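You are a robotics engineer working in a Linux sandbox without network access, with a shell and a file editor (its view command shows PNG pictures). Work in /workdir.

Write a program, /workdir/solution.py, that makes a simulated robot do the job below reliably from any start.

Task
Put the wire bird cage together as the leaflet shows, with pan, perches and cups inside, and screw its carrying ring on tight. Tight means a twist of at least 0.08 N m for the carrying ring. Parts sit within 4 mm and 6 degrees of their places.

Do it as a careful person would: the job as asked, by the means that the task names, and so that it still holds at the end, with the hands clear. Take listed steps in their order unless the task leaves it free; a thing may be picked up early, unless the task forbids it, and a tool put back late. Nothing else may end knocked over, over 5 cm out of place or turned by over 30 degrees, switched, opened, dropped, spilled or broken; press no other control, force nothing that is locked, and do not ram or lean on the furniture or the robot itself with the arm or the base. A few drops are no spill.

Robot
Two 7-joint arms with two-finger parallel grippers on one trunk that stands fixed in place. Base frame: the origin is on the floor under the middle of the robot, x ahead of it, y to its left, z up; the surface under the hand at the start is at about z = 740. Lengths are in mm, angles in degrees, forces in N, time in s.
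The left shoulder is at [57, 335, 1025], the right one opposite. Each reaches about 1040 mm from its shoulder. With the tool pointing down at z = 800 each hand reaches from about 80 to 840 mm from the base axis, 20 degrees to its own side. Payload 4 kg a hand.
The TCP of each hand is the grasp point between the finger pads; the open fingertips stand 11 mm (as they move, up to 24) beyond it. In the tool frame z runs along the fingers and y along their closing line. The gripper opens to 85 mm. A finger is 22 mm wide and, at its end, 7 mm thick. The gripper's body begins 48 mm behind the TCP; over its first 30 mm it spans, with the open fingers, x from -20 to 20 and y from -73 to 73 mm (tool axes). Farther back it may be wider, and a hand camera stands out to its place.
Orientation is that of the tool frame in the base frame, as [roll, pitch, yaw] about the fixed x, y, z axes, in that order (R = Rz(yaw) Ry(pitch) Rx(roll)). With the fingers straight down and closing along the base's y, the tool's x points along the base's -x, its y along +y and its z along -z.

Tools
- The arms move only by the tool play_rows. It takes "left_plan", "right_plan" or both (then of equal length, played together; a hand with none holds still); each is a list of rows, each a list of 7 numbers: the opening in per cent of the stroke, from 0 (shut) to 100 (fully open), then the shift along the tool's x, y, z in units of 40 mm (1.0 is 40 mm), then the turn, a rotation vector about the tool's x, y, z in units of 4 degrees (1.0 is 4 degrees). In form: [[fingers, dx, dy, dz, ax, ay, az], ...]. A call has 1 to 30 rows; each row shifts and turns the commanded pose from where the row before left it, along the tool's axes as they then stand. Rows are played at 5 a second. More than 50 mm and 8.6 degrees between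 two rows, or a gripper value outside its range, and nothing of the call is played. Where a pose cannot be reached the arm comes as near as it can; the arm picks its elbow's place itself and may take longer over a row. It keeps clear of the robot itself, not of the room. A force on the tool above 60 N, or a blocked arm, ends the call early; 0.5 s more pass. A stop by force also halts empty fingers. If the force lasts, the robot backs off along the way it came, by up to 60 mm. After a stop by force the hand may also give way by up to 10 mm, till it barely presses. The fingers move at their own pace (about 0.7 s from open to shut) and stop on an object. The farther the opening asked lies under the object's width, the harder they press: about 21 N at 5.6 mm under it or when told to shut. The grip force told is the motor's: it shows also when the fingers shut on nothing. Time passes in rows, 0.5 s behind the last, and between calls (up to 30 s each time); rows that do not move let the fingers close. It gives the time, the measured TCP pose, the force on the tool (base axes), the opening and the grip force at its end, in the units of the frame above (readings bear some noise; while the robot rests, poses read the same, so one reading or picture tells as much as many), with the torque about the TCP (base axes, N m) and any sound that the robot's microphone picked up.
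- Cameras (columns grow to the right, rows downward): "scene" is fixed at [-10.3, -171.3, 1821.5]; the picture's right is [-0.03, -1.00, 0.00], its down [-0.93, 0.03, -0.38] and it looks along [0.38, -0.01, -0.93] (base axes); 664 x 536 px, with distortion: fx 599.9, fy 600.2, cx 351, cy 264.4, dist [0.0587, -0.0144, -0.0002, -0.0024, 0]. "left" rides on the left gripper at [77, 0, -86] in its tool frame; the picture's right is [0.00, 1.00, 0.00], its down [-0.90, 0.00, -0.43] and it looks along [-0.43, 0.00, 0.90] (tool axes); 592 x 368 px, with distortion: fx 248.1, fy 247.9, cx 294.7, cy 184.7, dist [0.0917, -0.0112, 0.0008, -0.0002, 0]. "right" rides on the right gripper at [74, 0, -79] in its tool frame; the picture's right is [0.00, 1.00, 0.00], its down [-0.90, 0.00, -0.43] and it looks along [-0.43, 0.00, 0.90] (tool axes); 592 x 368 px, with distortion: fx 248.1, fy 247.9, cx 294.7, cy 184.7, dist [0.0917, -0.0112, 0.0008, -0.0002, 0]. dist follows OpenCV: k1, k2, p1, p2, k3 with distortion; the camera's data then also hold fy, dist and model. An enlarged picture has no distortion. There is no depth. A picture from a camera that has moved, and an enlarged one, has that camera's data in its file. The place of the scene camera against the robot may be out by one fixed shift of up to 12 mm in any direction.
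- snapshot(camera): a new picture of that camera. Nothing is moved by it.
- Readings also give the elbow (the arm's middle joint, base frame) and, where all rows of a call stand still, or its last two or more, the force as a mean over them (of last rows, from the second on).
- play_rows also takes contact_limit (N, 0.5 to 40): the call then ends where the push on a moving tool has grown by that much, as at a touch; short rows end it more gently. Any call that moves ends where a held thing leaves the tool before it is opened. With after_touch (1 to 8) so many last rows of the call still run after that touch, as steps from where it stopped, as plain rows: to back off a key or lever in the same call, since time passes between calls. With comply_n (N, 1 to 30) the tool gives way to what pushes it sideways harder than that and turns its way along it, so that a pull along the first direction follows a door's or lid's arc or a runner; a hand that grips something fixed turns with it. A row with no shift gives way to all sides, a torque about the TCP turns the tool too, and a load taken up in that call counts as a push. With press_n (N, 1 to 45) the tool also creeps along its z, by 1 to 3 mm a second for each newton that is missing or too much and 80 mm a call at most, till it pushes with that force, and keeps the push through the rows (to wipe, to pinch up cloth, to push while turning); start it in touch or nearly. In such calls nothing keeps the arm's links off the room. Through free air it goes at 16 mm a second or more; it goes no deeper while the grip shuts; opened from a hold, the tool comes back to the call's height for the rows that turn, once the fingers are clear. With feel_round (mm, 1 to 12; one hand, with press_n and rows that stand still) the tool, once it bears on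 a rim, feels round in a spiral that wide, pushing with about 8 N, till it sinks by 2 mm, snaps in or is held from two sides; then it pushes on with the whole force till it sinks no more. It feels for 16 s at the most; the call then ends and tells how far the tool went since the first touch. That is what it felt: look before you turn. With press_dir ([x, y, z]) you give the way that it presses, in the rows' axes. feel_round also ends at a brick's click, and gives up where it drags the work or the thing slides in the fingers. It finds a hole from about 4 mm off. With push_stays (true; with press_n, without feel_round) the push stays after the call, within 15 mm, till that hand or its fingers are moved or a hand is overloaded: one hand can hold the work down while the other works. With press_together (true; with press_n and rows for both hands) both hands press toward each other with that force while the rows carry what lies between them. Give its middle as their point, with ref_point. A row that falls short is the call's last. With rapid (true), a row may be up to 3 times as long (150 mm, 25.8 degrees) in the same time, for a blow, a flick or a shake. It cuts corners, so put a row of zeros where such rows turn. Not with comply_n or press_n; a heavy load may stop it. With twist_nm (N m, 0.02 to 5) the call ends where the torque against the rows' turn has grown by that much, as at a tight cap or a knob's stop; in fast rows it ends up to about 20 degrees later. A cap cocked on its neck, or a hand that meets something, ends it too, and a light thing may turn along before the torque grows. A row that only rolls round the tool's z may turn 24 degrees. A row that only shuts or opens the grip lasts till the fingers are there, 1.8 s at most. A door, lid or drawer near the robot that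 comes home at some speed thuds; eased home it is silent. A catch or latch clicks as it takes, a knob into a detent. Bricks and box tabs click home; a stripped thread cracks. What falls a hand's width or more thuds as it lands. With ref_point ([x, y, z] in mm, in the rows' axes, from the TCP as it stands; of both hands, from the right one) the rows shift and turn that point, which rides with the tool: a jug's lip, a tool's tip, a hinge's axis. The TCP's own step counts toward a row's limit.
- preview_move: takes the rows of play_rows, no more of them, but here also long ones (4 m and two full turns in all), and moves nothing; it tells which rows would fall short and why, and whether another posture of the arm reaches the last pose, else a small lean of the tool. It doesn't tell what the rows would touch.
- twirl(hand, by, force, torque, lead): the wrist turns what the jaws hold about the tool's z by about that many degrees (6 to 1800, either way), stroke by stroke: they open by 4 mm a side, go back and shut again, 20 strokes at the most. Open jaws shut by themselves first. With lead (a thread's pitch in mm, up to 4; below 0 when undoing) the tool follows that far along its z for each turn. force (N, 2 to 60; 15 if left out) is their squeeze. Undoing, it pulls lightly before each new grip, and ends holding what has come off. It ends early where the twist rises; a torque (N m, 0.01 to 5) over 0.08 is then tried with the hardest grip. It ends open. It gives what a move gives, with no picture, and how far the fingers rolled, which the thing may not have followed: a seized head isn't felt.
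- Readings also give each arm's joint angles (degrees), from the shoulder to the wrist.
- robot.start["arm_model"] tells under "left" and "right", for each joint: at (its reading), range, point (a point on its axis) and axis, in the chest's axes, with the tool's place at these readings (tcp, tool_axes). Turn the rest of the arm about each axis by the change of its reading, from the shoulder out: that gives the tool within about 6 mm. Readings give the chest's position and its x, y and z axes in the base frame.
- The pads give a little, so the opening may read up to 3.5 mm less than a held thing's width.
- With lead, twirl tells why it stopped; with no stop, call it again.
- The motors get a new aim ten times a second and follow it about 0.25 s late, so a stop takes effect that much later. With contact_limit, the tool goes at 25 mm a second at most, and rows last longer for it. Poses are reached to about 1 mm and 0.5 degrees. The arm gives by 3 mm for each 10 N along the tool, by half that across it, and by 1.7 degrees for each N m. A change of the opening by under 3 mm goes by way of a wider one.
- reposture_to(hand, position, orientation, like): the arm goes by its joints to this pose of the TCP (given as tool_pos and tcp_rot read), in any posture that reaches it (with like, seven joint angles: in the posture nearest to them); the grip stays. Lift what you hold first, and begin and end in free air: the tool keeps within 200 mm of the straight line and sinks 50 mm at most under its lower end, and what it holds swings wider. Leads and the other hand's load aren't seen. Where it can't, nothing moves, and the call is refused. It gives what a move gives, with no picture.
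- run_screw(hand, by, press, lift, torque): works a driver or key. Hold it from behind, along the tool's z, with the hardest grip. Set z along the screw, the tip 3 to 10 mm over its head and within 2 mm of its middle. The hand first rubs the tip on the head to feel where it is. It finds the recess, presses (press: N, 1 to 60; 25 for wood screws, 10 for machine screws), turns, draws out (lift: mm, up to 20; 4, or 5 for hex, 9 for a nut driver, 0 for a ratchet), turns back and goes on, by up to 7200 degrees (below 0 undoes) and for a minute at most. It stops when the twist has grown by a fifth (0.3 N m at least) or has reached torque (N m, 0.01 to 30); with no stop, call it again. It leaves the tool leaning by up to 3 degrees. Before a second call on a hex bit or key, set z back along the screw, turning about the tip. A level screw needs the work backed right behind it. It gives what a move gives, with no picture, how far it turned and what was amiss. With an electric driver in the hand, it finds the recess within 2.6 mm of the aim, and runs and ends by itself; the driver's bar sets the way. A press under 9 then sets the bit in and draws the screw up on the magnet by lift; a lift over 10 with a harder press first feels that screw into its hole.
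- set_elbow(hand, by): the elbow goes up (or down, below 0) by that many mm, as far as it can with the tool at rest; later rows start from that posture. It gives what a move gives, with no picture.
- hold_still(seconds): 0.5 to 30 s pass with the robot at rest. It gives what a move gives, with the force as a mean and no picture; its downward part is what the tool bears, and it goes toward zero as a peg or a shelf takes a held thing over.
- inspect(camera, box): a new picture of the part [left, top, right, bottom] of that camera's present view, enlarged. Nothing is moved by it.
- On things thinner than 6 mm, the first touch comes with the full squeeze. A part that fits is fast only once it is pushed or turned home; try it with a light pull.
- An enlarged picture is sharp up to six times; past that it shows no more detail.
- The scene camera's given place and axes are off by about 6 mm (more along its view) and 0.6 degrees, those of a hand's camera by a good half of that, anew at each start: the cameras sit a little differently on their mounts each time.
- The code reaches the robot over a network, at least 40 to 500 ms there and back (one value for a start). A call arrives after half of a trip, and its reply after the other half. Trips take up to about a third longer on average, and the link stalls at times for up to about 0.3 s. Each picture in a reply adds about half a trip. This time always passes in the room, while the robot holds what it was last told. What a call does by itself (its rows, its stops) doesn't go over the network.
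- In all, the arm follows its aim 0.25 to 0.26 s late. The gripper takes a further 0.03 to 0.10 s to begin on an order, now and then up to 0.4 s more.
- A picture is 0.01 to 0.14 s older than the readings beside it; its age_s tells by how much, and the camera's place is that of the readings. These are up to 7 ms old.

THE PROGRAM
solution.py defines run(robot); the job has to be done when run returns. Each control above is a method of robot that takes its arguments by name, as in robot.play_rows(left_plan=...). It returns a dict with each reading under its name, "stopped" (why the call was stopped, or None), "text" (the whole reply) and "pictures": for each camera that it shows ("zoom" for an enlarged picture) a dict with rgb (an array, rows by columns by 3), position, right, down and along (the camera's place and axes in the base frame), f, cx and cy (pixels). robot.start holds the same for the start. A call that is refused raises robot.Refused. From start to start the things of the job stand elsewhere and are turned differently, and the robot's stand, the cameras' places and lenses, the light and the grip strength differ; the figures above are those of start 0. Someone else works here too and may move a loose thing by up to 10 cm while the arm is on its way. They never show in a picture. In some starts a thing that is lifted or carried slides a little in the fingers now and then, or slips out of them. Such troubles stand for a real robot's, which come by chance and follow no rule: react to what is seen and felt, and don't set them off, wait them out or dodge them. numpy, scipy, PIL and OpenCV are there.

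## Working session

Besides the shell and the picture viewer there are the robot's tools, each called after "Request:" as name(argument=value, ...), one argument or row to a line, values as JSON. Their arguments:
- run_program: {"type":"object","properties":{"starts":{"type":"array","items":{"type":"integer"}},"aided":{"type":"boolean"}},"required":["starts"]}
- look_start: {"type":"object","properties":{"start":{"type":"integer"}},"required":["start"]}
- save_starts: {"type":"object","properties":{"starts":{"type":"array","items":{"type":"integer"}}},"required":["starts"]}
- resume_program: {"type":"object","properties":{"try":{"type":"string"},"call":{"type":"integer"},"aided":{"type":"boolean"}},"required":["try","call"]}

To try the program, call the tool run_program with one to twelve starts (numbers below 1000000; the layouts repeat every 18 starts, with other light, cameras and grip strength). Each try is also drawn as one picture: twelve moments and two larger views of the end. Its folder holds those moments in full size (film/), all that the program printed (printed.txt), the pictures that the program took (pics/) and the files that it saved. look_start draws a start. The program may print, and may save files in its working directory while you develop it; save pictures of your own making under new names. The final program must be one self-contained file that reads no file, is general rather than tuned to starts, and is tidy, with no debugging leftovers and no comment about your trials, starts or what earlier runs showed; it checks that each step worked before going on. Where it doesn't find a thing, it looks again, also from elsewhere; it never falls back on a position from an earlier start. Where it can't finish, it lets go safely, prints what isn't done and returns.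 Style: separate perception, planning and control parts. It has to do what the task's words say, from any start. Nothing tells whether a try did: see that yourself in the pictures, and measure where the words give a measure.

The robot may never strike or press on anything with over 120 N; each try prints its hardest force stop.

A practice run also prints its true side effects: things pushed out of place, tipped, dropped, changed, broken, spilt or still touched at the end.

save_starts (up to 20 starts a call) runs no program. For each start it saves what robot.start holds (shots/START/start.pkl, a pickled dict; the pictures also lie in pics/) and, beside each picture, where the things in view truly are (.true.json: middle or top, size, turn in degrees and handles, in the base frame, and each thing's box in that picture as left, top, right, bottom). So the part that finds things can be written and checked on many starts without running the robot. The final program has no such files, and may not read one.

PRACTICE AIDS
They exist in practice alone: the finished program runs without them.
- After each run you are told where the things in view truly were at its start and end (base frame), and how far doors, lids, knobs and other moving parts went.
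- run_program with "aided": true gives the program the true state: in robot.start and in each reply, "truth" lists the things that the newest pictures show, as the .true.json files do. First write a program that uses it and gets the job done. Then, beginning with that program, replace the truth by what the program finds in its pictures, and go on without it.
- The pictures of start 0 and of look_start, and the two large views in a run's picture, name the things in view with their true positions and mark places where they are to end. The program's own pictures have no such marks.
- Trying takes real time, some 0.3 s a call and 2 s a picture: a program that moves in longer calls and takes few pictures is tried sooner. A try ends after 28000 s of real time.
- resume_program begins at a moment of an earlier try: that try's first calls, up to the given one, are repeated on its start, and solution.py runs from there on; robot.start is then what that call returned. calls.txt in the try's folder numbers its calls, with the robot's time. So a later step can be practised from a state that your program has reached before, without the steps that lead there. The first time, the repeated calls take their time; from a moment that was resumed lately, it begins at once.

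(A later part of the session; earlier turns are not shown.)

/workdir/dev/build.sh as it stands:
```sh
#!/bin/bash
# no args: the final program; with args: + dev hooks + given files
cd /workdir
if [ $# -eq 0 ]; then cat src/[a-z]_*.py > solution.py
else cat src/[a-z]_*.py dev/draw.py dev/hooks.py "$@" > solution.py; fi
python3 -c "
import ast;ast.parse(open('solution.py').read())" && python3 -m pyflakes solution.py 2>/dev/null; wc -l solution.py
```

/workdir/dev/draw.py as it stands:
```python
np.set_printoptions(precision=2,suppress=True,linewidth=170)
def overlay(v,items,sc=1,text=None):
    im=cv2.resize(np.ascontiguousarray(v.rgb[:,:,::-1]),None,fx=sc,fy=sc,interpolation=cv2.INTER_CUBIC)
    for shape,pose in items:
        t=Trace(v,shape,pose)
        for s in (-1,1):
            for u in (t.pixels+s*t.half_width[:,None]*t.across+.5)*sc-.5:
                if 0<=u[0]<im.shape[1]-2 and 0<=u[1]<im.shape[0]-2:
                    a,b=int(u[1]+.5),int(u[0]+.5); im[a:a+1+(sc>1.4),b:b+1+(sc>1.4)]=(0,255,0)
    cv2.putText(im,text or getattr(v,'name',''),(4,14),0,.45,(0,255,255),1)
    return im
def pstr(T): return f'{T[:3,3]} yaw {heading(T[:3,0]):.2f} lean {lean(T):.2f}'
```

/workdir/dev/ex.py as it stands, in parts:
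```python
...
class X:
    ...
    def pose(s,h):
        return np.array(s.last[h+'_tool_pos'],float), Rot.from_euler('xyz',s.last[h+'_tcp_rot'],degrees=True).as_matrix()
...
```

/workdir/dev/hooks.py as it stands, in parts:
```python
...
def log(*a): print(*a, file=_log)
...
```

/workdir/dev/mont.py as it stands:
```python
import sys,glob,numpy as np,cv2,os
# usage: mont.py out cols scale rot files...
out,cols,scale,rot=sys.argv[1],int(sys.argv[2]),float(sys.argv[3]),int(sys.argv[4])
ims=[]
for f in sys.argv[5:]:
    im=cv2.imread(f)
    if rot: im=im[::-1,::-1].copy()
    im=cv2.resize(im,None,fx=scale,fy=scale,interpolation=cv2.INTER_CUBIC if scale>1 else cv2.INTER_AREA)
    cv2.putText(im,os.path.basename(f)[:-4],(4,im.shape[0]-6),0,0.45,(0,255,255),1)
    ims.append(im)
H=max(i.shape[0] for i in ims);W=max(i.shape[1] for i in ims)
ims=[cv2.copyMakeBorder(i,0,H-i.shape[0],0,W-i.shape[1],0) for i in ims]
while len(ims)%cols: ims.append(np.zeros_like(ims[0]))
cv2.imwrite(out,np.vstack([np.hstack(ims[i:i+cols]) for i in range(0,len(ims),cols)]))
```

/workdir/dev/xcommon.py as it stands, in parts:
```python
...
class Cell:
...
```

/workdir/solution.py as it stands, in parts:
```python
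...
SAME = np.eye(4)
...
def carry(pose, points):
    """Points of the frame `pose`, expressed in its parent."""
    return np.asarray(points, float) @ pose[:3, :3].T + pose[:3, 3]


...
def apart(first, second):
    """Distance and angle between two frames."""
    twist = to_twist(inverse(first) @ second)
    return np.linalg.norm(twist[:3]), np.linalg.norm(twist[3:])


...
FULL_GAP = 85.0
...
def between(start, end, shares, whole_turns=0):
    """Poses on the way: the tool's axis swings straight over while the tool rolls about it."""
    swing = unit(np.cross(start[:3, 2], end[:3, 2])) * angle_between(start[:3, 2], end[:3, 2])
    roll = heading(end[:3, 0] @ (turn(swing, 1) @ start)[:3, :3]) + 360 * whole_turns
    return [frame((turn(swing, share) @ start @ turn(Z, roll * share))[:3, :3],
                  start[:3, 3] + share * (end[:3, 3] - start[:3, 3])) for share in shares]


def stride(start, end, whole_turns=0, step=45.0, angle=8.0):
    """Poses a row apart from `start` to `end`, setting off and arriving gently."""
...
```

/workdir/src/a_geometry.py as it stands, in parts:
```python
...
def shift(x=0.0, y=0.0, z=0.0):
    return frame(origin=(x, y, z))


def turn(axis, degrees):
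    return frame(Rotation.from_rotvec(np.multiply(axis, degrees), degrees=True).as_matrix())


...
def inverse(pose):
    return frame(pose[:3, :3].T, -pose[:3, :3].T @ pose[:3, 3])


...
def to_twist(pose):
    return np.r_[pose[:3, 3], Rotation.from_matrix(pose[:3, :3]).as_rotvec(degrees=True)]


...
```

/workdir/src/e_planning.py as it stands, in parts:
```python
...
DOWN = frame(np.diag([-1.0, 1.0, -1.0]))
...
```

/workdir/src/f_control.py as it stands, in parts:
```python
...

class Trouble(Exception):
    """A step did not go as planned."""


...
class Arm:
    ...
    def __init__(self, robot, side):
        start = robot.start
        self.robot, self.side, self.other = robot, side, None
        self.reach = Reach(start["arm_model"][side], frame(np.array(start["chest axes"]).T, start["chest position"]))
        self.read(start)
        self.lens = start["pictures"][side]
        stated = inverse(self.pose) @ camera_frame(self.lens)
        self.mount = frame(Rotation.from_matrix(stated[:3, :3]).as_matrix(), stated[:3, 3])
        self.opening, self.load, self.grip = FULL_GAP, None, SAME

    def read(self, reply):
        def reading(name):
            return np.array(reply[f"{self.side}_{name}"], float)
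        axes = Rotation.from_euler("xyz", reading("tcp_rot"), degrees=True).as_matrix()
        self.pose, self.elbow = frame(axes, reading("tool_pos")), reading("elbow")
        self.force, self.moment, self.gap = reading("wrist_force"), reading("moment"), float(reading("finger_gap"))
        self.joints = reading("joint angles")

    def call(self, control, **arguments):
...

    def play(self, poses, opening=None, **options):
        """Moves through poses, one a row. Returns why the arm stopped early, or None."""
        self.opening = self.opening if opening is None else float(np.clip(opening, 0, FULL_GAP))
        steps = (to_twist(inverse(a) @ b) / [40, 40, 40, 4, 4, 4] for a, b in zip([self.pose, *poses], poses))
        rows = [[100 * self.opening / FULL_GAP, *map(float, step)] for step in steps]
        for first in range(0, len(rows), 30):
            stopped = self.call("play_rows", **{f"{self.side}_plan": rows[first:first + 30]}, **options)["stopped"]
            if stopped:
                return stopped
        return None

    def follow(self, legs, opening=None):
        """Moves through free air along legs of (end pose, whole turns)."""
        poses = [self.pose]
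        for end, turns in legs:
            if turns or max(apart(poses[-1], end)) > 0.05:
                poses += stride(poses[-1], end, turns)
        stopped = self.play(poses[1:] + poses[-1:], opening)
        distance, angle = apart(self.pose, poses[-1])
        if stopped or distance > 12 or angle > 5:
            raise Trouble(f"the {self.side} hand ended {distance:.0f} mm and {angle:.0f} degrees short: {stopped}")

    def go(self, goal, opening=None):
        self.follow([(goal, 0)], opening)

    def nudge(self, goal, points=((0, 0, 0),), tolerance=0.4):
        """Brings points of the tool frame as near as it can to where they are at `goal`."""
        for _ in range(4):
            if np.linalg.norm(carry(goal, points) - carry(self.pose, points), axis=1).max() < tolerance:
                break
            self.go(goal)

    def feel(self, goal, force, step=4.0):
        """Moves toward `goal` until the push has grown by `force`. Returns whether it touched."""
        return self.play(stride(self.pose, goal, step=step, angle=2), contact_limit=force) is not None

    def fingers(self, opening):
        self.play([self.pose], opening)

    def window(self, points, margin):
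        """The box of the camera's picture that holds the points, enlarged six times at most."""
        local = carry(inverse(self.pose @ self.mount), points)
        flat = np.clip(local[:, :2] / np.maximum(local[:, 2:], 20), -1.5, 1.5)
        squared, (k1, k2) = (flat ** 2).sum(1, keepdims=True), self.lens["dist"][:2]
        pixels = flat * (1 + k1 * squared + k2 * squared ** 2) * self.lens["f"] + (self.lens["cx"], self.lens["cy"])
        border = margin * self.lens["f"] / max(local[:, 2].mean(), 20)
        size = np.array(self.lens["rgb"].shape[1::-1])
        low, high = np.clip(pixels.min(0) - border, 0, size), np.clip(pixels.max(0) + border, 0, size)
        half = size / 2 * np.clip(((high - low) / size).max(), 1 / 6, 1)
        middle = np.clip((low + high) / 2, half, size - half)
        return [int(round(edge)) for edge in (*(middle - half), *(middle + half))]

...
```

```bash
cd /workdir; grep -E "STEP|BACK" runs/010_start16/log.txt | cut -c1-200
```

```text
STEP 0 0 [-0.03  0.13 -0.11  0.1  -0.   -0.  ] [ 449.5   49.1 1100.3] [ 14.3  22.4 -18.7  71.7  -7.7  84.1  79.2]
STEP 0 1 [-0.03  0.13 -0.11  0.1  -0.   -0.  ] [ 449.5   49.1 1100.3] [ 14.3  22.4 -18.7  71.7  -7.7  84.1  79.2]
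STEP 0 2 [-1.08 -0.22 -0.39  0.1  -0.   -0.  ] [ 450.2   50.  1100.3] [ 14.2  22.4 -18.7  71.7  -7.7  84.1  79.4]
STEP 0 3 [-0.96 -0.16 -0.36  0.1  -0.   -0.  ] [ 450.1   49.9 1100.3] [ 14.2  22.4 -18.7  71.7  -7.7  84.1  79.3]
STEP 0 4 [-0.96 -0.16 -0.36  0.1  -0.   -0.  ] [ 450.1   49.9 1100.3] [ 14.2  22.4 -18.7  71.7  -7.7  84.1  79.3]
STEP 0 5 [-0.14  0.26  0.07  0.1  -0.   -0.  ] [ 449.4   49.2 1100.1] [ 14.3  22.4 -18.7  71.7  -7.7  84.1  79.2]
STEP 0 6 [-0.26  0.2   0.03  0.1  -0.   -0.  ] [ 449.5   49.3 1100.1] [ 14.3  22.3 -18.7  71.7  -7.7  84.1  79.2]
STEP 0 7 [ 0.16 -0.92  0.15  0.1  -0.   -0.  ] [ 450.4   48.5 1100.1] [ 14.4  22.5 -18.7  71.5  -7.7  84.2  79.2]
STEP 0 8 [ 0.07 -0.89  0.12  0.1  -0.   -0.  ] [ 450.4   48.6 1100.1] [ 14.4  22.5 -18.7  71.5  -7.7  84.2  79.2]
STEP 0 9 [ 0.07 -0.89  0.12  0.1  -0.   -0.  ] [ 450.4   48.6 1100.1] [ 14.4  22.5 -18.7  71.5  -7.7  84.2  79.2]
STEP 1 0 [0. 0. 0. 0. 0. 0.] [ 450.4   48.6 1100.1] [ 14.4  22.5 -18.7  71.5  -7.7  84.2  79.2]
STEP 1 1 [-0.34  0.99 -0.2   0.    0.    0.  ] [ 449.6   49.3 1100.2] [ 14.3  22.3 -18.7  71.7  -7.7  84.1  79.2]
STEP 1 2 [-0.25  0.96 -0.17  0.    0.    0.  ] [ 449.6   49.2 1100.2] [ 14.3  22.3 -18.7  71.7  -7.7  84.1  79.2]
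STEP 1 3 [ 0.85  1.18  0.13 -0.1   0.    0.  ] [ 449.    48.2 1100.2] [ 14.4  22.3 -18.7  71.8  -7.7  84.1  79.1]
STEP 1 4 [-0.03  0.77 -1.25  0.    0.    0.  ] [ 449.8   49.2 1101.3] [ 14.3  22.3 -18.7  71.6  -7.7  84.2  79.2]
STEP 1 5 [-0.02  1.11 -0.42 -0.1   0.    0.  ] [ 449.4   49.1 1100.5] [ 14.3  22.4 -18.7  71.7  -7.7  84.1  79.2]
STEP 1 6 [-0.67  2.17 -0.18  0.    0.    0.  ] [ 448.6   50.  1100.1] [ 14.2  22.2 -18.7  72.   -7.8  84.   79.3]
STEP 1 7 [-0.55  2.23 -0.15  0.    0.    0.  ] [ 448.5   49.9 1100.1] [ 14.2  22.2 -18.7  72.   -7.7  84.   79.3]
STEP 1 8 [-0.65  3.25 -0.38  0.    0.    0.  ] [ 447.6   50.4 1100.3] [ 14.2  22.1 -18.7  72.2  -7.8  84.   79.3]
STEP 1 9 [-0.56  3.21 -0.36  0.    0.    0.  ] [ 447.6   50.3 1100.3] [ 14.2  22.1 -18.7  72.2  -7.8  84.   79.3]
STEP 2 0 [-0.12 -1.14  0.07 -0.1   0.    0.  ] [ 448.7   50.  1100.2] [ 14.2  22.2 -18.7  71.9  -7.7  84.   79.3]
STEP 2 1 [ 1.03 -0.86  0.69 -0.1   0.    0.  ] [ 448.    48.9 1099.9] [ 14.4  22.2 -18.7  72.   -7.7  84.   79.1]
STEP 2 2 [ 0.79 -0.82  1.25  0.    0.    0.  ] [ 448.    49.  1099.3] [ 14.3  22.2 -18.8  72.2  -7.7  83.8  79.2]
STEP 2 3 [-0.22 -1.2   1.18  0.    0.    0.  ] [ 448.7   49.8 1099.1] [ 14.2  22.2 -18.7  72.1  -7.7  83.8  79.3]
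STEP 2 4 [-0.22 -1.2   1.18  0.    0.    0.  ] [ 448.7   49.8 1099.1] [ 14.2  22.2 -18.7  72.1  -7.7  83.8  79.3]
STEP 2 5 [-0.22 -1.2   1.18  0.    0.    0.  ] [ 448.7   49.8 1099.1] [ 14.2  22.2 -18.7  72.1  -7.7  83.8  79.3]
STEP 2 6 [-0.22 -1.2   1.18  0.    0.    0.  ] [ 448.7   49.8 1099.1] [ 14.2  22.2 -18.7  72.1  -7.7  83.8  79.3]
STEP 2 7 [-0.22 -1.2   1.18  0.    0.    0.  ] [ 448.7   49.8 1099.1] [ 14.2  22.2 -18.7  72.1  -7.7  83.8  79.3]
STEP 2 8 [-0.22 -1.2   1.18  0.    0.    0.  ] [ 448.7   49.8 1099.1] [ 14.2  22.2 -18.7  72.1  -7.7  83.8  79.3]
STEP 2 9 [-0.22 -1.2   1.18  0.    0.    0.  ] [ 448.7   49.8 1099.1] [ 14.2  22.2 -18.7  72.1  -7.7  83.8  79.3]
STEP 3 0 [-0.  0.  0.  0.  0.  0.] [ 448.7   49.8 1099.1] [ 14.2  22.2 -18.7  72.1  -7.7  83.8  79.3]
STEP 3 1 [-0.  0.  0.  0.  0.  0.] [ 448.7   49.8 1099.1] [ 14.2  22.2 -18.7  72.1  -7.7  83.8  79.3]
STEP 3 2 [ 0.07 -0.54 -0.19  0.47  0.1   0.1 ] [ 449.2   49.6 1099.3] [ 14.   21.9 -18.8  72.6  -7.9  83.2  79.5]
STEP 3 3 [-0.19 -0.54  0.78  0.47  0.1   0.1 ] [ 449.2   49.6 1098.3] [ 14.   21.9 -18.8  72.8  -7.9  83.   79.6]
STEP 3 4 [-0.19 -0.54  0.78  0.47  0.1   0.1 ] [ 449.2   49.6 1098.3] [ 14.   21.9 -18.8  72.8  -7.9  83.   79.6]
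STEP 3 5 [ 0.52 -1.44 -0.27  0.47  0.1   0.1 ] [ 449.9   48.9 1099.5] [ 14.1  22.  -18.8  72.4  -7.8  83.3  79.5]
STEP 3 6 [ 0.1  -0.44 -0.18  0.47  0.1   0.1 ] [ 449.1   49.6 1099.3] [ 14.   21.9 -18.8  72.6  -7.9  83.2  79.5]
STEP 3 7 [ 0.22 -0.48 -0.25  0.47  0.1   0.1 ] [ 449.1   49.5 1099.4] [ 14.   21.9 -18.8  72.6  -7.9  83.2  79.5]
STEP 3 8 [ 1.29 -0.13 -0.07  0.47  0.1   0.1 ] [ 448.4   48.6 1099.5] [ 14.1  21.9 -18.8  72.7  -7.8  83.1  79.4]
STEP 3 9 [ 1.19 -0.19 -0.2   0.47  0.1   0.1 ] [ 448.5   48.7 1099.6] [ 14.1  21.9 -18.8  72.7  -7.8  83.1  79.4]
STEP 4 0 [-0.03  0.    0.1   0.    0.    0.  ] [ 448.5   48.7 1099.5] [ 14.1  21.9 -18.8  72.7  -7.8  83.1  79.4]
STEP 4 1 [-0.03  0.    0.1   0.    0.    0.  ] [ 448.5   48.7 1099.5] [ 14.1  21.9 -18.8  72.7  -7.8  83.1  79.4]
STEP 4 2 [-0.31  0.93 -0.82  0.    0.    0.  ] [ 447.8   49.5 1100.3] [ 14.1  21.7 -18.8  72.7  -7.9  83.2  79.4]
STEP 4 3 [-0.24  0.2  -0.07 -0.1   0.5  -0.  ] [ 448.4   49.  1099.6] [ 13.7  21.9 -18.9  72.7  -8.3  83.1  79.8]
STEP 4 4 [-1.25 -0.18 -0.13 -0.1   0.5  -0.  ] [ 449.1   49.8 1099.4] [ 13.6  21.9 -18.9  72.7  -8.3  83.2  79.9]
STEP 4 5 [-1.18 -0.22 -0.01 -0.1   0.5  -0.  ] [ 449.1   49.7 1099.3] [ 13.6  21.9 -18.9  72.7  -8.3  83.2  79.9]
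STEP 4 6 [-1.27 -0.18 -0.03 -0.1   0.5  -0.  ] [ 449.1   49.8 1099.3] [ 13.6  21.9 -18.9  72.7  -8.3  83.2  79.9]
STEP 4 7 [-1.27 -0.18 -0.03 -0.1   0.5  -0.  ] [ 449.1   49.8 1099.3] [ 13.6  21.9 -18.9  72.7  -8.3  83.2  79.9]
STEP 4 8 [-1.27 -0.18 -0.03 -0.1   0.5  -0.  ] [ 449.1   49.8 1099.3] [ 13.7  21.9 -18.9  72.7  -8.3  83.2  79.9]
STEP 4 9 [-1.18 -0.22 -0.01 -0.1   0.5  -0.  ] [ 449.1   49.7 1099.3] [ 13.7  21.9 -18.9  72.7  -8.3  83.2  79.9]
STEP 5 0 [-0.09  0.03 -0.03  0.    0.    0.  ] [ 449.1   49.8 1099.3] [ 13.6  21.9 -18.9  72.7  -8.3  83.2  79.9]
STEP 5 1 [-0.09  0.03 -0.03  0.    0.    0.  ] [ 449.1   49.8 1099.3] [ 13.6  21.9 -18.9  72.7  -8.3  83.2  79.9]
STEP 5 2 [ 1.28  0.25 -0.68  0.    0.    0.  ] [ 448.5   48.8 1100.3] [ 13.8  21.9 -18.9  72.5  -8.3  83.3  79.7]
STEP 5 3 [ 1.31  0.25 -0.78  0.    0.    0.  ] [ 448.5   48.8 1100.4] [ 13.8  21.9 -18.9  72.5  -8.3  83.3  79.7]
STEP 5 4 [ 0.97  0.07  0.17 -0.13  0.    0.48] [ 448.7   48.8 1099.4] [ 13.7  22.  -19.   72.5  -8.3  83.3  80.2]
STEP 5 5 [ 1.12 -0.48 -0.31 -0.23  0.    0.48] [ 449.2   48.6 1099.9] [ 13.8  22.2 -19.   72.3  -8.2  83.5  80.1]
STEP 5 6 [ 1.06 -0.32 -0.64 -0.13  0.    0.48] [ 449.1   48.8 1100.2] [ 13.7  22.1 -19.   72.3  -8.2  83.5  80.1]
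STEP 5 7 [-0.13 -0.28  0.07 -0.13  0.    0.48] [ 449.4   49.7 1099.2] [ 13.6  22.1 -19.   72.4  -8.3  83.4  80.3]
STEP 5 8 [ 0.08 -0.48 -0.91 -0.13  0.    0.48] [ 449.6   49.7 1100.2] [ 13.6  22.1 -19.   72.3  -8.3  83.5  80.3]
STEP 5 9 [-0.07 -0.54  0.3  -0.13  0.    0.48] [ 449.6   49.5 1099. ] [ 13.6  22.1 -19.   72.4  -8.3  83.4  80.3]
BACK 4 0 [0.28 0.59 0.59 0.34 0.6  0.58] [ 13.7  22.1 -19.   72.5  -8.2  83.4  80.2]
BACK 4 1 [-1.    0.52  1.6   0.34  0.6   0.58] [ 13.6  22.1 -19.   72.6  -8.2  83.2  80.3]
BACK 4 2 [-0.62  0.73  1.29  0.34  0.6   0.58] [ 13.6  22.1 -19.1  72.6  -8.2  83.3  80.2]
BACK 4 3 [0.55 2.13 0.15 0.34 0.6  0.58] [ 13.6  21.9 -19.2  72.7  -8.3  83.3  80.1]
BACK 15 0 [1.25 2.43 0.03 0.34 0.6  0.58] [ 13.6  21.9 -19.3  72.6  -8.2  83.4  80. ]
BACK 15 1 [0.42 0.17 1.15 0.34 0.6  0.58] [ 13.6  22.2 -19.3  72.4  -8.1  83.3  80. ]
BACK 15 2 [0.26 0.21 0.17 0.34 0.6  0.58] [ 13.5  22.2 -19.4  72.3  -8.1  83.4  80. ]
BACK 15 3 [-1.17 -0.48 -2.9   0.62  0.5   0.29] [ 13.   22.  -19.7  72.   -7.9  83.6  79.7]
ROTBACK 0 [-0.34 -0.74 -1.02  0.72  0.5   0.29] [ 13.1  22.1 -19.8  72.3  -7.8  83.3  79.7]
ROTBACK 1 [-0.93  0.29 -0.66  0.74  0.5   0.58] [ 12.9  21.9 -19.9  72.6  -7.9  83.   80. ]
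ROTBACK 2 [-0.41  0.58 -0.11  0.54  0.5   0.58] [ 13.   22.  -20.   72.5  -7.8  83.2  79.9]
ROTBACK 3 [-1.22  0.34  0.92  0.4   0.4   0.38] [ 13.   22.1 -20.   72.6  -7.7  83.2  79.7]
```

```bash
cd /workdir; cat > dev/x2.py <<'PYEOF'
def run(robot):
    c = Cell(robot); L = c.left
    L.go(shift(450, 50, 1100) @ turn(Z, 70) @ DOWN)
    def row(tw): return [100, *map(float, np.array(tw) / [40, 40, 40, 4, 4, 4])]
    def rows(tag, rs, **k):
        P = L.pose
        try: L.call("play_rows", left_plan=[row(r) for r in rs], **k)
        except Trouble as e: log("T", tag, e); return
        log("T", tag, "d", L.pose[:3, 3] - P[:3, 3], "rot", to_twist(inverse(P) @ L.pose)[3:], L.pose[:3, 3])
    Zr = np.zeros(6)
    for i in range(6): rows("zero", [Zr])
    for i in range(8): rows("tiny", [[0, 0, 0.01, 0, 0, 0]])
    for i in range(10): rows("z3", [[0, 0, 3 * (-1) ** i, 0, 0, 0]])
    for i in range(6): rows("z3+0", [[0, 0, 3 * (-1) ** i, 0, 0, 0], Zr, Zr])
    for i in range(6): rows("z2x5", [[0, 0, 2 * (-1) ** i, 0, 0, 0]] * 5)
    for i in range(6): rows("z2x5cl", [[0, 0, 2 * (-1) ** i, 0, 0, 0]] * 5, contact_limit=3)
    for i in range(6): rows("press", [Zr] * 2, press_n=2, press_dir=[0, 0, (-1) ** i])
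    for i in range(4): rows("pressdir", [Zr] * 2, press_n=2, press_dir=[0.03, 0, (-1) ** i])
    for i in range(6): rows("comply", [[0, 0, 2 * (-1) ** i, 0, 0, 0]] * 5, comply_n=2)
    P = L.pose
    for i in range(6):
        g = shift(0.3 * i, 0, 0) @ P
        L.call("reposture_to", hand="left", position=list(map(float, g[:3, 3])), orientation=list(map(float, Rotation.from_matrix(g[:3, :3]).as_euler("xyz", degrees=True))))
        log("T repost", L.pose[:3, 3] - P[:3, 3], to_twist(inverse(P) @ L.pose)[3:])
PYEOF
dev/build.sh dev/xcommon.py dev/x2.py
```

```text
955 solution.py
```

Request:
run_program(
  starts=[16],
  aided=true,
)

```text
start 16: the program ran to its end; ended at 72 s after 65 calls; force stops 0; side effects: none; picture: runs/011_start16/film.png
truly, at the start (base frame, mm): cage base middle [461.0, -170.0, 818.0], turned -90.0 degrees; tin pan middle [328.0, -378.0, 758.0], turned -177.0 degrees; cage roof middle [519.0, -426.0, 791.0], turned -89.0 degrees; long cage wall middle [565.0, 156.0, 819.0], turned -95.0 degrees; long cage wall middle [495.0, 162.0, 819.0], turned -95.0 degrees; ringed cage wall middle [418.0, 169.0, 817.0], turned -95.0 degrees; cage door wall middle [322.0, 177.0, 819.0], turned -95.0 degrees; wooden perch middle [343.0, 68.0, 764.0], turned -95.0 degrees; blue feed cup middle [264.0, -584.0, 757.0], turned -107.0 degrees; wooden perch middle [340.0, 25.0, 764.0], turned -95.0 degrees; blue feed cup middle [316.0, -656.0, 756.0], turned 84.0 degrees; carrying ring middle [494.0, -698.0, 765.0], turned -4.0 degrees; leaflet middle [745.0, -138.0, 873.0], turned -88.0 degrees; parts board middle [429.0, 133.0, 755.0], turned -95.0 degrees; parts board middle [445.0, -453.0, 744.0], turned -89.0 degrees
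truly, at the end (base frame, mm): cage base middle [461.0, -170.0, 818.0], turned -90.0 degrees; tin pan middle [328.0, -378.0, 758.0], turned -177.0 degrees; cage roof middle [519.0, -426.0, 791.0], turned -89.0 degrees; long cage wall middle [565.0, 156.0, 819.0], turned -95.0 degrees; long cage wall middle [495.0, 162.0, 819.0], turned -95.0 degrees; ringed cage wall middle [418.0, 169.0, 817.0], turned -95.0 degrees; cage door wall middle [322.0, 177.0, 819.0], turned -95.0 degrees; wooden perch middle [343.0, 68.0, 764.0], turned -95.0 degrees; blue feed cup middle [264.0, -584.0, 757.0], turned -107.0 degrees; wooden perch middle [340.0, 25.0, 764.0], turned -95.0 degrees; blue feed cup middle [316.0, -656.0, 756.0], turned 84.0 degrees; carrying ring middle [494.0, -698.0, 765.0], turned -4.0 degrees; leaflet middle [745.0, -138.0, 873.0], turned -88.0 degrees; parts board middle [429.0, 133.0, 755.0], turned -95.0 degrees; parts board middle [445.0, -453.0, 744.0], turned -89.0 degrees
```

```bash
cd /workdir; grep -E "^T " runs/011_start16/log.txt | cut -c1-200; grep -E "press_n|reposture" runs/011_start16/log.txt | cut -c1-400 | head -4;  grep -E "reposture" runs/011_start16/log.txt | cut -c1-20
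```

```text
T zero d [0.  0.1 0.2] rot [0. 0. 0.] [ 449.2   49.1 1099.6]
T zero d [0. 0. 0.] rot [0. 0. 0.] [ 449.2   49.1 1099.6]
T zero d [0. 0. 0.] rot [0. 0. 0.] [ 449.2   49.1 1099.6]
T zero d [0. 0. 0.] rot [0. 0. 0.] [ 449.2   49.1 1099.6]
T zero d [0. 0. 0.] rot [0. 0. 0.] [ 449.2   49.1 1099.6]
T zero d [0. 0. 0.] rot [0. 0. 0.] [ 449.2   49.1 1099.6]
T tiny d [0. 0. 0.] rot [0. 0. 0.] [ 449.2   49.1 1099.6]
T tiny d [0. 0. 0.] rot [0. 0. 0.] [ 449.2   49.1 1099.6]
T tiny d [0. 0. 0.] rot [0. 0. 0.] [ 449.2   49.1 1099.6]
T tiny d [0. 0. 0.] rot [0. 0. 0.] [ 449.2   49.1 1099.6]
T tiny d [0. 0. 0.] rot [0. 0. 0.] [ 449.2   49.1 1099.6]
T tiny d [0. 0. 0.] rot [0. 0. 0.] [ 449.2   49.1 1099.6]
T tiny d [0. 0. 0.] rot [0. 0. 0.] [ 449.2   49.1 1099.6]
T tiny d [0. 0. 0.] rot [0. 0. 0.] [ 449.2   49.1 1099.6]
T z3 d [ 1.6  0.4 -2.4] rot [-0.1 -0.  -0. ] [ 450.8   49.5 1097.2]
T z3 d [-0.3  0.   2.7] rot [ 0.1  0.1 -0. ] [ 450.5   49.5 1099.9]
T z3 d [ 0.1  0.  -2.9] rot [-0.1 -0.1  0. ] [ 450.6   49.5 1097. ]
T z3 d [-0.8  0.5  3.2] rot [ 0.1  0.1 -0. ] [ 449.8   50.  1100.2]
T z3 d [-1.5  1.2 -3.2] rot [-0.1 -0.1  0. ] [ 448.3   51.2 1097. ]
T z3 d [1.7 0.1 2.9] rot [ 0.1  0.1 -0. ] [ 450.    51.3 1099.9]
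T z3 d [-1.  -1.2 -2.8] rot [-0.1 -0.1  0. ] [ 449.    50.1 1097.1]
T z3 d [0.2 0.  3.2] rot [ 0.1  0.1 -0. ] [ 449.2   50.1 1100.3]
T z3 d [ 0.3 -0.5 -4. ] rot [-0.1 -0.1  0. ] [ 449.5   49.6 1096.3]
T z3 d [ 0.1 -0.1  3.6] rot [ 0.1  0.1 -0. ] [ 449.6   49.5 1099.9]
T z3+0 d [-0.9  0.9 -3.1] rot [ 0.  -0.1  0. ] [ 448.7   50.4 1096.8]
T z3+0 d [1.4 0.1 3.4] rot [0. 0. 0.] [ 450.1   50.5 1100.2]
T z3+0 d [ 0.1 -0.1 -2.5] rot [0. 0. 0.] [ 450.2   50.4 1097.7]
T z3+0 d [-0.6 -1.   2.1] rot [0. 0. 0.] [ 449.6   49.4 1099.8]
T z3+0 d [ 0.4  0.9 -3.1] rot [0. 0. 0.] [ 450.    50.3 1096.7]
T z3+0 d [0.  0.1 2.7] rot [0. 0. 0.] [ 450.    50.4 1099.4]
T z2x5 d [-0.4 -0.8 -8.7] rot [0. 0. 0.] [ 449.6   49.6 1090.7]
T z2x5 d [0.8 2.3 8.9] rot [-0.   0.1 -0. ] [ 450.4   51.9 1099.6]
T z2x5 d [ 0.5 -2.1 -9.5] rot [-0.1 -0.1  0. ] [ 450.9   49.8 1090.1]
T z2x5 d [-0.9  0.6 10.6] rot [ 0.1  0.1 -0. ] [ 450.    50.4 1100.7]
T z2x5 d [ -0.1   0.1 -11.6] rot [ 0.  -0.1  0. ] [ 449.9   50.5 1089.1]
T z2x5 d [ 0.3 -0.3 11.3] rot [-0.   0.1 -0. ] [ 450.2   50.2 1100.4]
T z2x5cl d [ -1.6  -0.2 -10. ] rot [ 0.  -0.1  0. ] [ 448.6   50.  1090.4]
T z2x5cl d [ 1.   0.3 10. ] rot [-0.   0.1 -0. ] [ 449.6   50.3 1100.4]
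T z2x5cl d [  0.1   0.2 -10.4] rot [ 0.  -0.1  0. ] [ 449.7   50.5 1090. ]
T z2x5cl d [-0.4 -0.2  9.4] rot [-0.   0.1 -0. ] [ 449.3   50.3 1099.4]
T z2x5cl d [ 1.4  0.4 -8.7] rot [ 0.  -0.1  0. ] [ 450.7   50.7 1090.7]
T z2x5cl d [-1.2  0.1  9.1] rot [-0.   0.1 -0. ] [ 449.5   50.8 1099.8]
T press d [ 0.2 -0.1 -1.2] rot [ 0.  -0.1  0. ] [ 449.7   50.7 1098.6]
T press d [-0.1 -0.2  1.1] rot [0. 0. 0.] [ 449.6   50.5 1099.7]
T press d [ 0.1  0.4 -0.8] rot [0. 0. 0.] [ 449.7   50.9 1098.9]
T press d [-0.1 -0.2  0.7] rot [0. 0. 0.] [ 449.6   50.7 1099.6]
T press d [ 0.1  0.1 -1.2] rot [0. 0. 0.] [ 449.7   50.8 1098.4]
T press d [ 0.  -0.3  1.4] rot [0. 0. 0.] [ 449.7   50.5 1099.8]
T pressdir d [ 0.1  0.2 -1.2] rot [0. 0. 0.] [ 449.8   50.7 1098.6]
T pressdir d [-0.3 -0.2  1.3] rot [0. 0. 0.] [ 449.5   50.5 1099.9]
T pressdir d [ 0.2  0.1 -1.6] rot [0. 0. 0.] [ 449.7   50.6 1098.3]
T pressdir d [ 0.2 -0.1  1.3] rot [0. 0. 0.] [ 449.9   50.5 1099.6]
T comply d [-0.2  0.1 -9.6] rot [0. 0. 0.] [ 449.7   50.6 1090. ]
T comply d [-0.1  0.1 10.1] rot [-0.   0.1 -0. ] [ 449.6   50.7 1100.1]
T comply d [  0.    0.2 -10.4] rot [ 0.  -0.1  0. ] [ 449.6   50.9 1089.7]
T comply d [ 0.  -0.1 10.6] rot [-0.   0.1 -0. ] [ 449.6   50.8 1100.3]
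T comply d [ -0.1  -0.1 -10.3] rot [ 0.  -0.1  0. ] [ 449.5   50.7 1090. ]
T comply d [0.  0.1 9.8] rot [-0.   0.1 -0. ] [ 449.5   50.8 1099.8]
T repost [ 0.   0.2 -0.1] [ 0.  -0.1  0. ]
T repost [ 0.   0.1 -0.1] [ 0.  -0.1  0. ]
T repost [ 0.   0.1 -0.1] [ 0.  -0.1  0. ]
T repost [ 1.  -0.7  0.2] [ 0.  -0.1  0. ]
T repost [ 1.  -0.6  0.2] [ 0.  -0.1  0. ]
T repost [1.7 0.5 0. ] [ 0.  -0.1  0. ]
44 48.9 play_rows {'left_plan': 2, 'press_n': 2, 'press_dir': [0, 0, 1]}  l [449.7, 50.7, 1098.6] [-179.9, 0.1, -110.2] F[-0.9, 0.2, 0.1] M[-0.02, -0.03, 0.02] gap 85.0 J[25, 24, -18, 67, 7, 90, 69]  left joints allow a turn about the tool's z of: [140.0, -260.0]
45 49.9 play_rows {'left_plan': 2, 'press_n': 2, 'press_dir': [0, 0, -1]}  l [449.6, 50.5, 1099.7] [-179.9, 0.1, -110.2] F[1.5, -0.6, 0.9] M[-0.01, -0.04, 0.0] gap 85.0 J[25, 24, -18, 67, 7, 90, 69]  left joints allow a turn about the tool's z of: [140.0, -260.0]
46 50.9 play_rows {'left_plan': 2, 'press_n': 2, 'press_dir': [0, 0, 1]}  l [449.7, 50.9, 1098.9] [-179.9, 0.1, -110.2] F[-0.4, -0.9, 0.9] M[0.0, -0.03, -0.01] gap 85.0 J[25, 24, -18, 67, 7, 90, 69]  left joints allow a turn about the tool's z of: [140.0, -260.0]
47 52.1 play_rows {'left_plan': 2, 'press_n': 2, 'press_dir': [0, 0, -1]}  l [449.6, 50.7, 1099.6] [-179.9, 0.1, -110.2] F[0.1, -0.3, -0.9] M[-0.01, 0.02, 0.02] gap 85.0 J[25, 24, -18, 67, 7, 90, 69]  left joints allow a turn about the tool's z of: [140.0, -260.0]
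60 68.2 reposture_to
61 69.0 reposture_to
62 69.8 reposture_to
63 70.5 reposture_to
64 71.3 reposture_to
65 72.1 reposture_to
```

```bash
cd /workdir; cat > dev/x2.py <<'PYEOF'
def run(robot):
    c = Cell(robot); L = c.left
    L.go(shift(450, 50, 1100) @ turn(Z, 70) @ turn(Y, 15) @ DOWN)
    def row(tw): return [100, *map(float, np.array(tw) / [40, 40, 40, 4, 4, 4])]
    def rows(tag, rs, **k):
        P = L.pose; t = c.robot.last["time_s"]
        try: L.call("play_rows", left_plan=[row(r) for r in rs], **k)
        except Trouble as e: log("T", tag, e); return
        log("T", tag, "want", np.sum(rs, 0), "got", to_twist(inverse(P) @ L.pose), round(c.robot.last["time_s"] - t, 1))
    Zr = np.zeros(6); rnd = np.random.default_rng(1)
    rows("z", [Zr])
    for i in range(8): rows("small", [np.r_[rnd.normal(size=3) * .4, rnd.normal(size=3) * .2]], comply_n=30)
    for i in range(6): rows("small+0", [np.r_[rnd.normal(size=3) * .4, rnd.normal(size=3) * .2], Zr], comply_n=30)
    for i in range(6): rows("mid", [np.r_[rnd.normal(size=3) * 3, rnd.normal(size=3) * 1]], comply_n=30)
    for i in range(4): rows("big", [np.r_[rnd.normal(size=3) * 8, rnd.normal(size=3) * 1]] * 3, comply_n=30)
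    for i in range(4): rows("cl", [[0, 0, 2 * (-1) ** i, 0, 0, 0]] * 5, comply_n=30, contact_limit=3)
    for i in range(4): rows("cl2", [[0, 0, 5 * (-1) ** i, 0, 0, 0]] * 20, comply_n=2, contact_limit=3)
    for i in range(4): rows("turnonly", [[0, 0, 0, 0, 0, 0.3 * (-1) ** i]], comply_n=30)
    rows("plain zero", [Zr]); rows("plain zero", [Zr])
PYEOF
dev/build.sh dev/xcommon.py dev/x2.py
```

```text
950 solution.py
```

Request:
run_program(
  starts=[16],
  aided=true,
)

```text
start 16: the program ran to its end; ended at 55 s after 40 calls; force stops 0; side effects: none; picture: runs/012_start16/film.png
truly, at the start (base frame, mm): cage base middle [461.0, -170.0, 818.0], turned -90.0 degrees; tin pan middle [328.0, -378.0, 758.0], turned -177.0 degrees; cage roof middle [519.0, -426.0, 791.0], turned -89.0 degrees; long cage wall middle [565.0, 156.0, 819.0], turned -95.0 degrees; long cage wall middle [495.0, 162.0, 819.0], turned -95.0 degrees; ringed cage wall middle [418.0, 169.0, 817.0], turned -95.0 degrees; cage door wall middle [322.0, 177.0, 819.0], turned -95.0 degrees; wooden perch middle [343.0, 68.0, 764.0], turned -95.0 degrees; blue feed cup middle [264.0, -584.0, 757.0], turned -107.0 degrees; wooden perch middle [340.0, 25.0, 764.0], turned -95.0 degrees; blue feed cup middle [316.0, -656.0, 756.0], turned 84.0 degrees; carrying ring middle [494.0, -698.0, 765.0], turned -4.0 degrees; leaflet middle [745.0, -138.0, 873.0], turned -88.0 degrees; parts board middle [429.0, 133.0, 755.0], turned -95.0 degrees; parts board middle [445.0, -453.0, 744.0], turned -89.0 degrees
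truly, at the end (base frame, mm): cage base middle [461.0, -170.0, 818.0], turned -90.0 degrees; tin pan middle [328.0, -378.0, 758.0], turned -177.0 degrees; cage roof middle [519.0, -426.0, 791.0], turned -89.0 degrees; long cage wall middle [565.0, 156.0, 819.0], turned -95.0 degrees; long cage wall middle [495.0, 162.0, 819.0], turned -95.0 degrees; ringed cage wall middle [418.0, 169.0, 817.0], turned -95.0 degrees; cage door wall middle [322.0, 177.0, 819.0], turned -95.0 degrees; wooden perch middle [343.0, 68.0, 764.0], turned -95.0 degrees; blue feed cup middle [264.0, -584.0, 757.0], turned -107.0 degrees; wooden perch middle [340.0, 25.0, 764.0], turned -95.0 degrees; blue feed cup middle [316.0, -656.0, 756.0], turned 84.0 degrees; carrying ring middle [494.0, -698.0, 765.0], turned -4.0 degrees; leaflet middle [745.0, -138.0, 873.0], turned -88.0 degrees; parts board middle [445.0, -453.0, 744.0], turned -89.0 degrees; parts board middle [429.0, 133.0, 755.0], turned -95.0 degrees
```

```bash
cd /workdir; grep -E "^T " runs/012_start16/log.txt | cut -c1-200; grep -E "comply" runs/012_start16/log.txt | cut -c1-400 | tail -7
```

```text
T z want [0. 0. 0. 0. 0. 0.] got [-0.01  0.13 -0.21  0.1  -0.   -0.  ] 0.7
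T small want [ 0.14  0.33  0.13 -0.26  0.18  0.09] got [-0.06 -0.09  0.09 -0.1   0.    0.  ] 0.8
T small want [-0.21  0.23  0.15  0.06  0.01  0.11] got [-0.29  1.14  0.24 -0.15 -0.    0.58] 0.8
T small want [-0.29 -0.07 -0.19  0.12  0.01 -0.06] got [ 0.28 -0.51 -0.13  0.03  0.   -0.1 ] 0.8
T small want [-0.31 -0.1   0.   -0.06  0.26  0.2 ] got [-1.22 -0.18 -0.22 -0.1   0.5   0.  ] 0.8
T small want [-1.08 -0.76 -0.07 -0.08  0.04  0.04] got [-0.97 -0.47 -0.37  0.    0.    0.  ] 0.7
T small want [ 0.85 -0.44 -0.15  0.41  0.13  0.13] got [ 1.27 -0.62  0.55  0.47  0.1   0.1 ] 0.9
T small want [-0.21 -0.66  0.07  0.02 -0.25 -0.14] got [-0.84 -1.14 -0.54  0.    0.    0.  ] 0.8
T small want [-0.03 -0.38 -0.04  0.02  0.01 -0.1 ] got [-0.03  0.    0.1   0.    0.    0.  ] 0.8
T small+0 want [ 0.24  0.36  0.13 -0.16  0.15 -0.1 ] got [1.18 0.27 0.53 0.   0.   0.  ] 0.9
T small+0 want [ 0.35 -0.43  0.37 -0.   -0.25 -0.06] got [-0.01 -0.09 -0.11  0.    0.    0.  ] 1.0
T small+0 want [ 0.02  0.11 -0.39 -0.22  0.04 -0.09] got [-0.06 -0.09  0.09 -0.34 -0.1  -0.58] 1.0
T small+0 want [ 0.09  0.3  -0.66  0.05  0.24 -0.06] got [ 0.29  0.01 -1.06  0.    0.    0.  ] 1.0
T small+0 want [-0.32  0.3   0.1   0.18 -0.07 -0.3 ] got [-0.03 -0.    0.1   0.    0.    0.  ] 1.0
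T small+0 want [-0.04 -0.18  0.31  0.04 -0.33 -0.24] got [-0.32  0.12  0.95  0.13  0.   -0.48] 0.9
T mid want [ 2.65  2.04 -1.92 -0.    0.45  0.47] got [ 2.23  2.29 -1.86  0.34  0.1   0.58] 0.8
T mid want [ 2.63  0.77 -0.28 -0.26  1.06 -2.25] got [ 3.08  0.43 -0.18 -0.38  1.12 -2.49] 0.8
T mid want [-0.42  0.1  -4.28  0.33 -0.65  0.86] got [-0.76  0.26 -5.33  0.19 -0.71  1.05] 0.8
T mid want [-0.38  2.01  3.66  0.38 -0.88 -1.51] got [-0.28  2.47  3.68  0.5  -0.49 -1.45] 0.8
T mid want [ 5.26 -0.33 -2.07  0.14 -0.19  0.85] got [ 5.72 -0.72 -1.54  0.07 -0.5   0.48] 0.7
T mid want [ 0.1   0.04 -2.14  0.47 -1.03  0.67] got [-0.28 -0.04 -2.25  0.62 -0.8   0.68] 0.8
T big want [ 36.57 -36.59 -59.19   1.85   7.64  -3.  ] got [ 34.15 -36.14 -60.17   1.73   7.45  -2.44] 1.2
T big want [-30.02  14.14 -20.18  -1.52  -1.04   1.6 ] got [-29.89  13.65 -20.96  -1.47  -1.07   1.52] 1.2
T big want [-9.73  6.67 -4.24 -2.53 -0.96 -2.85] got [-9.52  6.46 -4.4  -2.51 -1.15 -2.75] 1.1
T big want [  0.16 -26.97 -26.23   4.37  -0.16  -0.16] got [ -0.33 -26.51 -26.4    4.03   0.1   -0.38] 1.2
T cl want [ 0  0 10  0  0  0] got [ 0.17  0.1   9.39  0.1  -0.1   0.  ] 1.6
T cl want [  0   0 -10   0   0   0] got [ 0.23  0.28 -9.04 -0.    0.1  -0.  ] 1.6
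T cl want [ 0  0 10  0  0  0] got [-0.09  0.26  9.61  0.   -0.1   0.  ] 1.6
T cl want [  0   0 -10   0   0   0] got [ -0.26  -0.47 -10.04  -0.     0.1   -0.  ] 1.5
T cl2 want [  0   0 100   0   0   0] got [ -0.23  -0.16 100.35  -0.1   -0.    -0.  ] 4.7
T cl2 want [   0    0 -100    0    0    0] got [   0.04    0.21 -100.84    0.2     0.      0.  ] 4.5
T cl2 want [  0   0 100   0   0   0] got [ -0.04   0.4  100.09   0.     0.     0.  ] 4.6
T cl2 want [   0    0 -100    0    0    0] got [ -0.23  -0.14 -99.77   0.     0.     0.  ] 4.6
T turnonly want [0.  0.  0.  0.  0.  0.3] got [0.05 0.08 0.23 0.   0.   0.  ] 0.8
T turnonly want [ 0.   0.   0.   0.   0.  -0.3] got [ 0.03 -0.   -0.09  0.    0.    0.  ] 0.9
T turnonly want [0.  0.  0.  0.  0.  0.3] got [-0.  0.  0.  0.  0.  0.] 0.7
T turnonly want [ 0.   0.   0.   0.   0.  -0.3] got [-0.  0.  0.  0.  0.  0.] 0.8
T plain zero want [0. 0. 0. 0. 0. 0.] got [-0.  0.  0.  0.  0.  0.] 0.8
T plain zero want [0. 0. 0. 0. 0. 0.] got [-0.  0.  0.  0.  0.  0.] 0.8
32 41.1 play_rows {'left_plan': 20, 'comply_n': 2, 'contact_limit': 3}  l [494.3, 66.8, 1209.5] [-178.6, -19.4, -104.1] F[0.3, -0.1, -0.7] M[0.0, -0.02, -0.01] gap 85.0 J[11, 27, -19, 46, -10, 102, 74]  left joints allow a turn about the tool's z of: [110.0, -260.0]
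33 45.7 play_rows {'left_plan': 20, 'comply_n': 2, 'contact_limit': 3}  l [488.2, 34.1, 1115.1] [-178.6, -19.4, -104.1] F[-0.4, -0.6, -0.3] M[-0.02, -0.04, -0.01] gap 85.0 J[12, 26, -19, 66, -10, 84, 75]  left joints allow a turn about the tool's z of: [150.0, -270.0]
34 50.3 play_rows {'left_plan': 20, 'comply_n': 2, 'contact_limit': 3}  l [494.1, 67.0, 1209.1] [-178.6, -19.4, -104.1] F[0.3, 0.4, -0.5] M[-0.02, 0.03, -0.02] gap 85.0 J[11, 26, -19, 46, -10, 102, 74]  left joints allow a turn about the tool's z of: [110.0, -260.0]
35 51.1 play_rows {'left_plan': 1, 'comply_n': 30}  l [494.0, 66.9, 1208.9] [-178.6, -19.4, -104.1] F[0.3, 0.1, -0.2] M[-0.01, 0.02, -0.03] gap 85.0 J[11, 27, -19, 46, -10, 102, 74]  left joints allow a turn about the tool's z of: [110.0, -260.0]
36 52.0 play_rows {'left_plan': 1, 'comply_n': 30}  l [494.0, 66.9, 1209.0] [-178.6, -19.4, -104.1] F[-0.4, 0.6, 0.3] M[-0.01, -0.01, -0.06] gap 85.0 J[11, 27, -19, 46, -10, 102, 74]  left joints allow a turn about the tool's z of: [110.0, -260.0]
37 52.7 play_rows {'left_plan': 1, 'comply_n': 30}  l [494.0, 66.9, 1209.0] [-178.6, -19.4, -104.1] F[1.3, -0.2, -0.6] M[0.01, 0.01, -0.03] gap 85.0 J[11, 27, -19, 46, -10, 102, 74]  left joints allow a turn about the tool's z of: [110.0, -260.0]
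38 53.5 play_rows {'left_plan': 1, 'comply_n': 30}  l [494.0, 66.9, 1209.0] [-178.6, -19.4, -104.1] F[-0.1, 0.2, 0.1] M[-0.01, 0.01, 0.0] gap 85.0 J[11, 27, -19, 46, -10, 102, 74]  left joints allow a turn about the tool's z of: [110.0, -260.0]
```

```bash
cd /workdir
python3 - <<'PYEOF'
s=open('/workdir/src/f_control.py').read()
a=s.index('    def play(self'); b=s.index('    def window(self')
s=s[:a]+'''    def play(self, poses, opening=None, **options):
        """Moves through poses, one a row. Returns why the arm stopped early, or None."""
        self.opening = self.opening if opening is None else float(np.clip(opening, 0, FULL_GAP))
        steps = (to_twist(inverse(a) @ b) / [40, 40, 40, 4, 4, 4] for a, b in zip([self.aim, *poses], poses))
        rows = [[100 * self.opening / FULL_GAP, *map(float, step)] for step in steps]
        stopped = None
        while rows and not stopped:
            stopped = self.call("play_rows", **{f"{self.side}_plan": rows[:30]}, **options)["stopped"]
            rows = rows[30:]
        distance, angle = apart(self.pose, poses[-1])
        self.aim = self.pose if stopped or distance > 4 or angle > 1.5 else poses[-1]
        return stopped

    def follow(self, legs, opening=None):
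        """Moves through free air along legs of (end pose, whole turns)."""
        poses = [self.aim]
        for end, turns in legs:
            if turns or max(apart(poses[-1], end)) > 0.05:
                poses += stride(poses[-1], end, turns)
        stopped = self.play(poses[1:] or poses, opening)
        distance, angle = apart(self.pose, poses[-1])
        if stopped or distance > 12 or angle > 5:
            raise Trouble(f"the {self.side} hand ended {distance:.0f} mm and {angle:.0f} degrees short: {stopped}")

    def go(self, goal, opening=None):
        self.follow([(goal, 0)], opening)

    def nudge(self, goal, points, tolerance):
        """Brings points of the tool frame over their places at `goal`, as near as the arm's finest steps allow."""
        for attempt in range(8):
            errors = carry(goal, points) - carry(self.pose, points)
            turned = apart(self.pose, goal)[1] > 0.8 or abs(errors - errors.mean(0))[:, :2].max() > 0.45
            aside = np.linalg.norm(errors[:, :2], axis=1).max()
            if not turned and aside < tolerance + 0.05 * attempt and abs(errors[:, 2].mean()) < 1:
                break
            self.aim = self.pose
            self.play(stride(self.pose, goal if turned else shift(*errors.mean(0)) @ self.pose), comply_n=STIFF)

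    def feel(self, way, force):
        """Moves straight by `way` until the push has grown by `force`. Returns whether it touched."""
        shares = np.linspace(0, 1, 2 + int(np.linalg.norm(way) / 6))[1:]
        poses = between(self.aim, shift(*way) @ self.aim, shares)
        return self.play(poses, comply_n=STIFF, contact_limit=force) is not None

    def fingers(self, opening):
        self.play([self.aim], opening)

'''+s[b:]
s=s.replace('''class Trouble(Exception):''','''STIFF = 30.0    # rows that would give way only at this force run straighter than plain ones


class Trouble(Exception):''')
s=s.replace("self.opening, self.load, self.grip = FULL_GAP, None, SAME","self.aim, self.opening, self.load, self.grip = self.pose, FULL_GAP, None, SAME")
open('/workdir/src/f_control.py','w').write(s)
PYEOF
ls runs/009_start16/fits | tail -12; python3 dev/mont.py view/a.png 1 0.85 1 runs/009_start16/fits/{009,010,025,026}_*.jpg
```

```text
021.pkl
021_LONG_WALL.jpg
022.pkl
022_BASE.jpg
023.pkl
023_LONG_WALL.jpg
024.pkl
024_BASE.jpg
025.pkl
025_LONG_WALL.jpg
026.pkl
026_BASE.jpg
```

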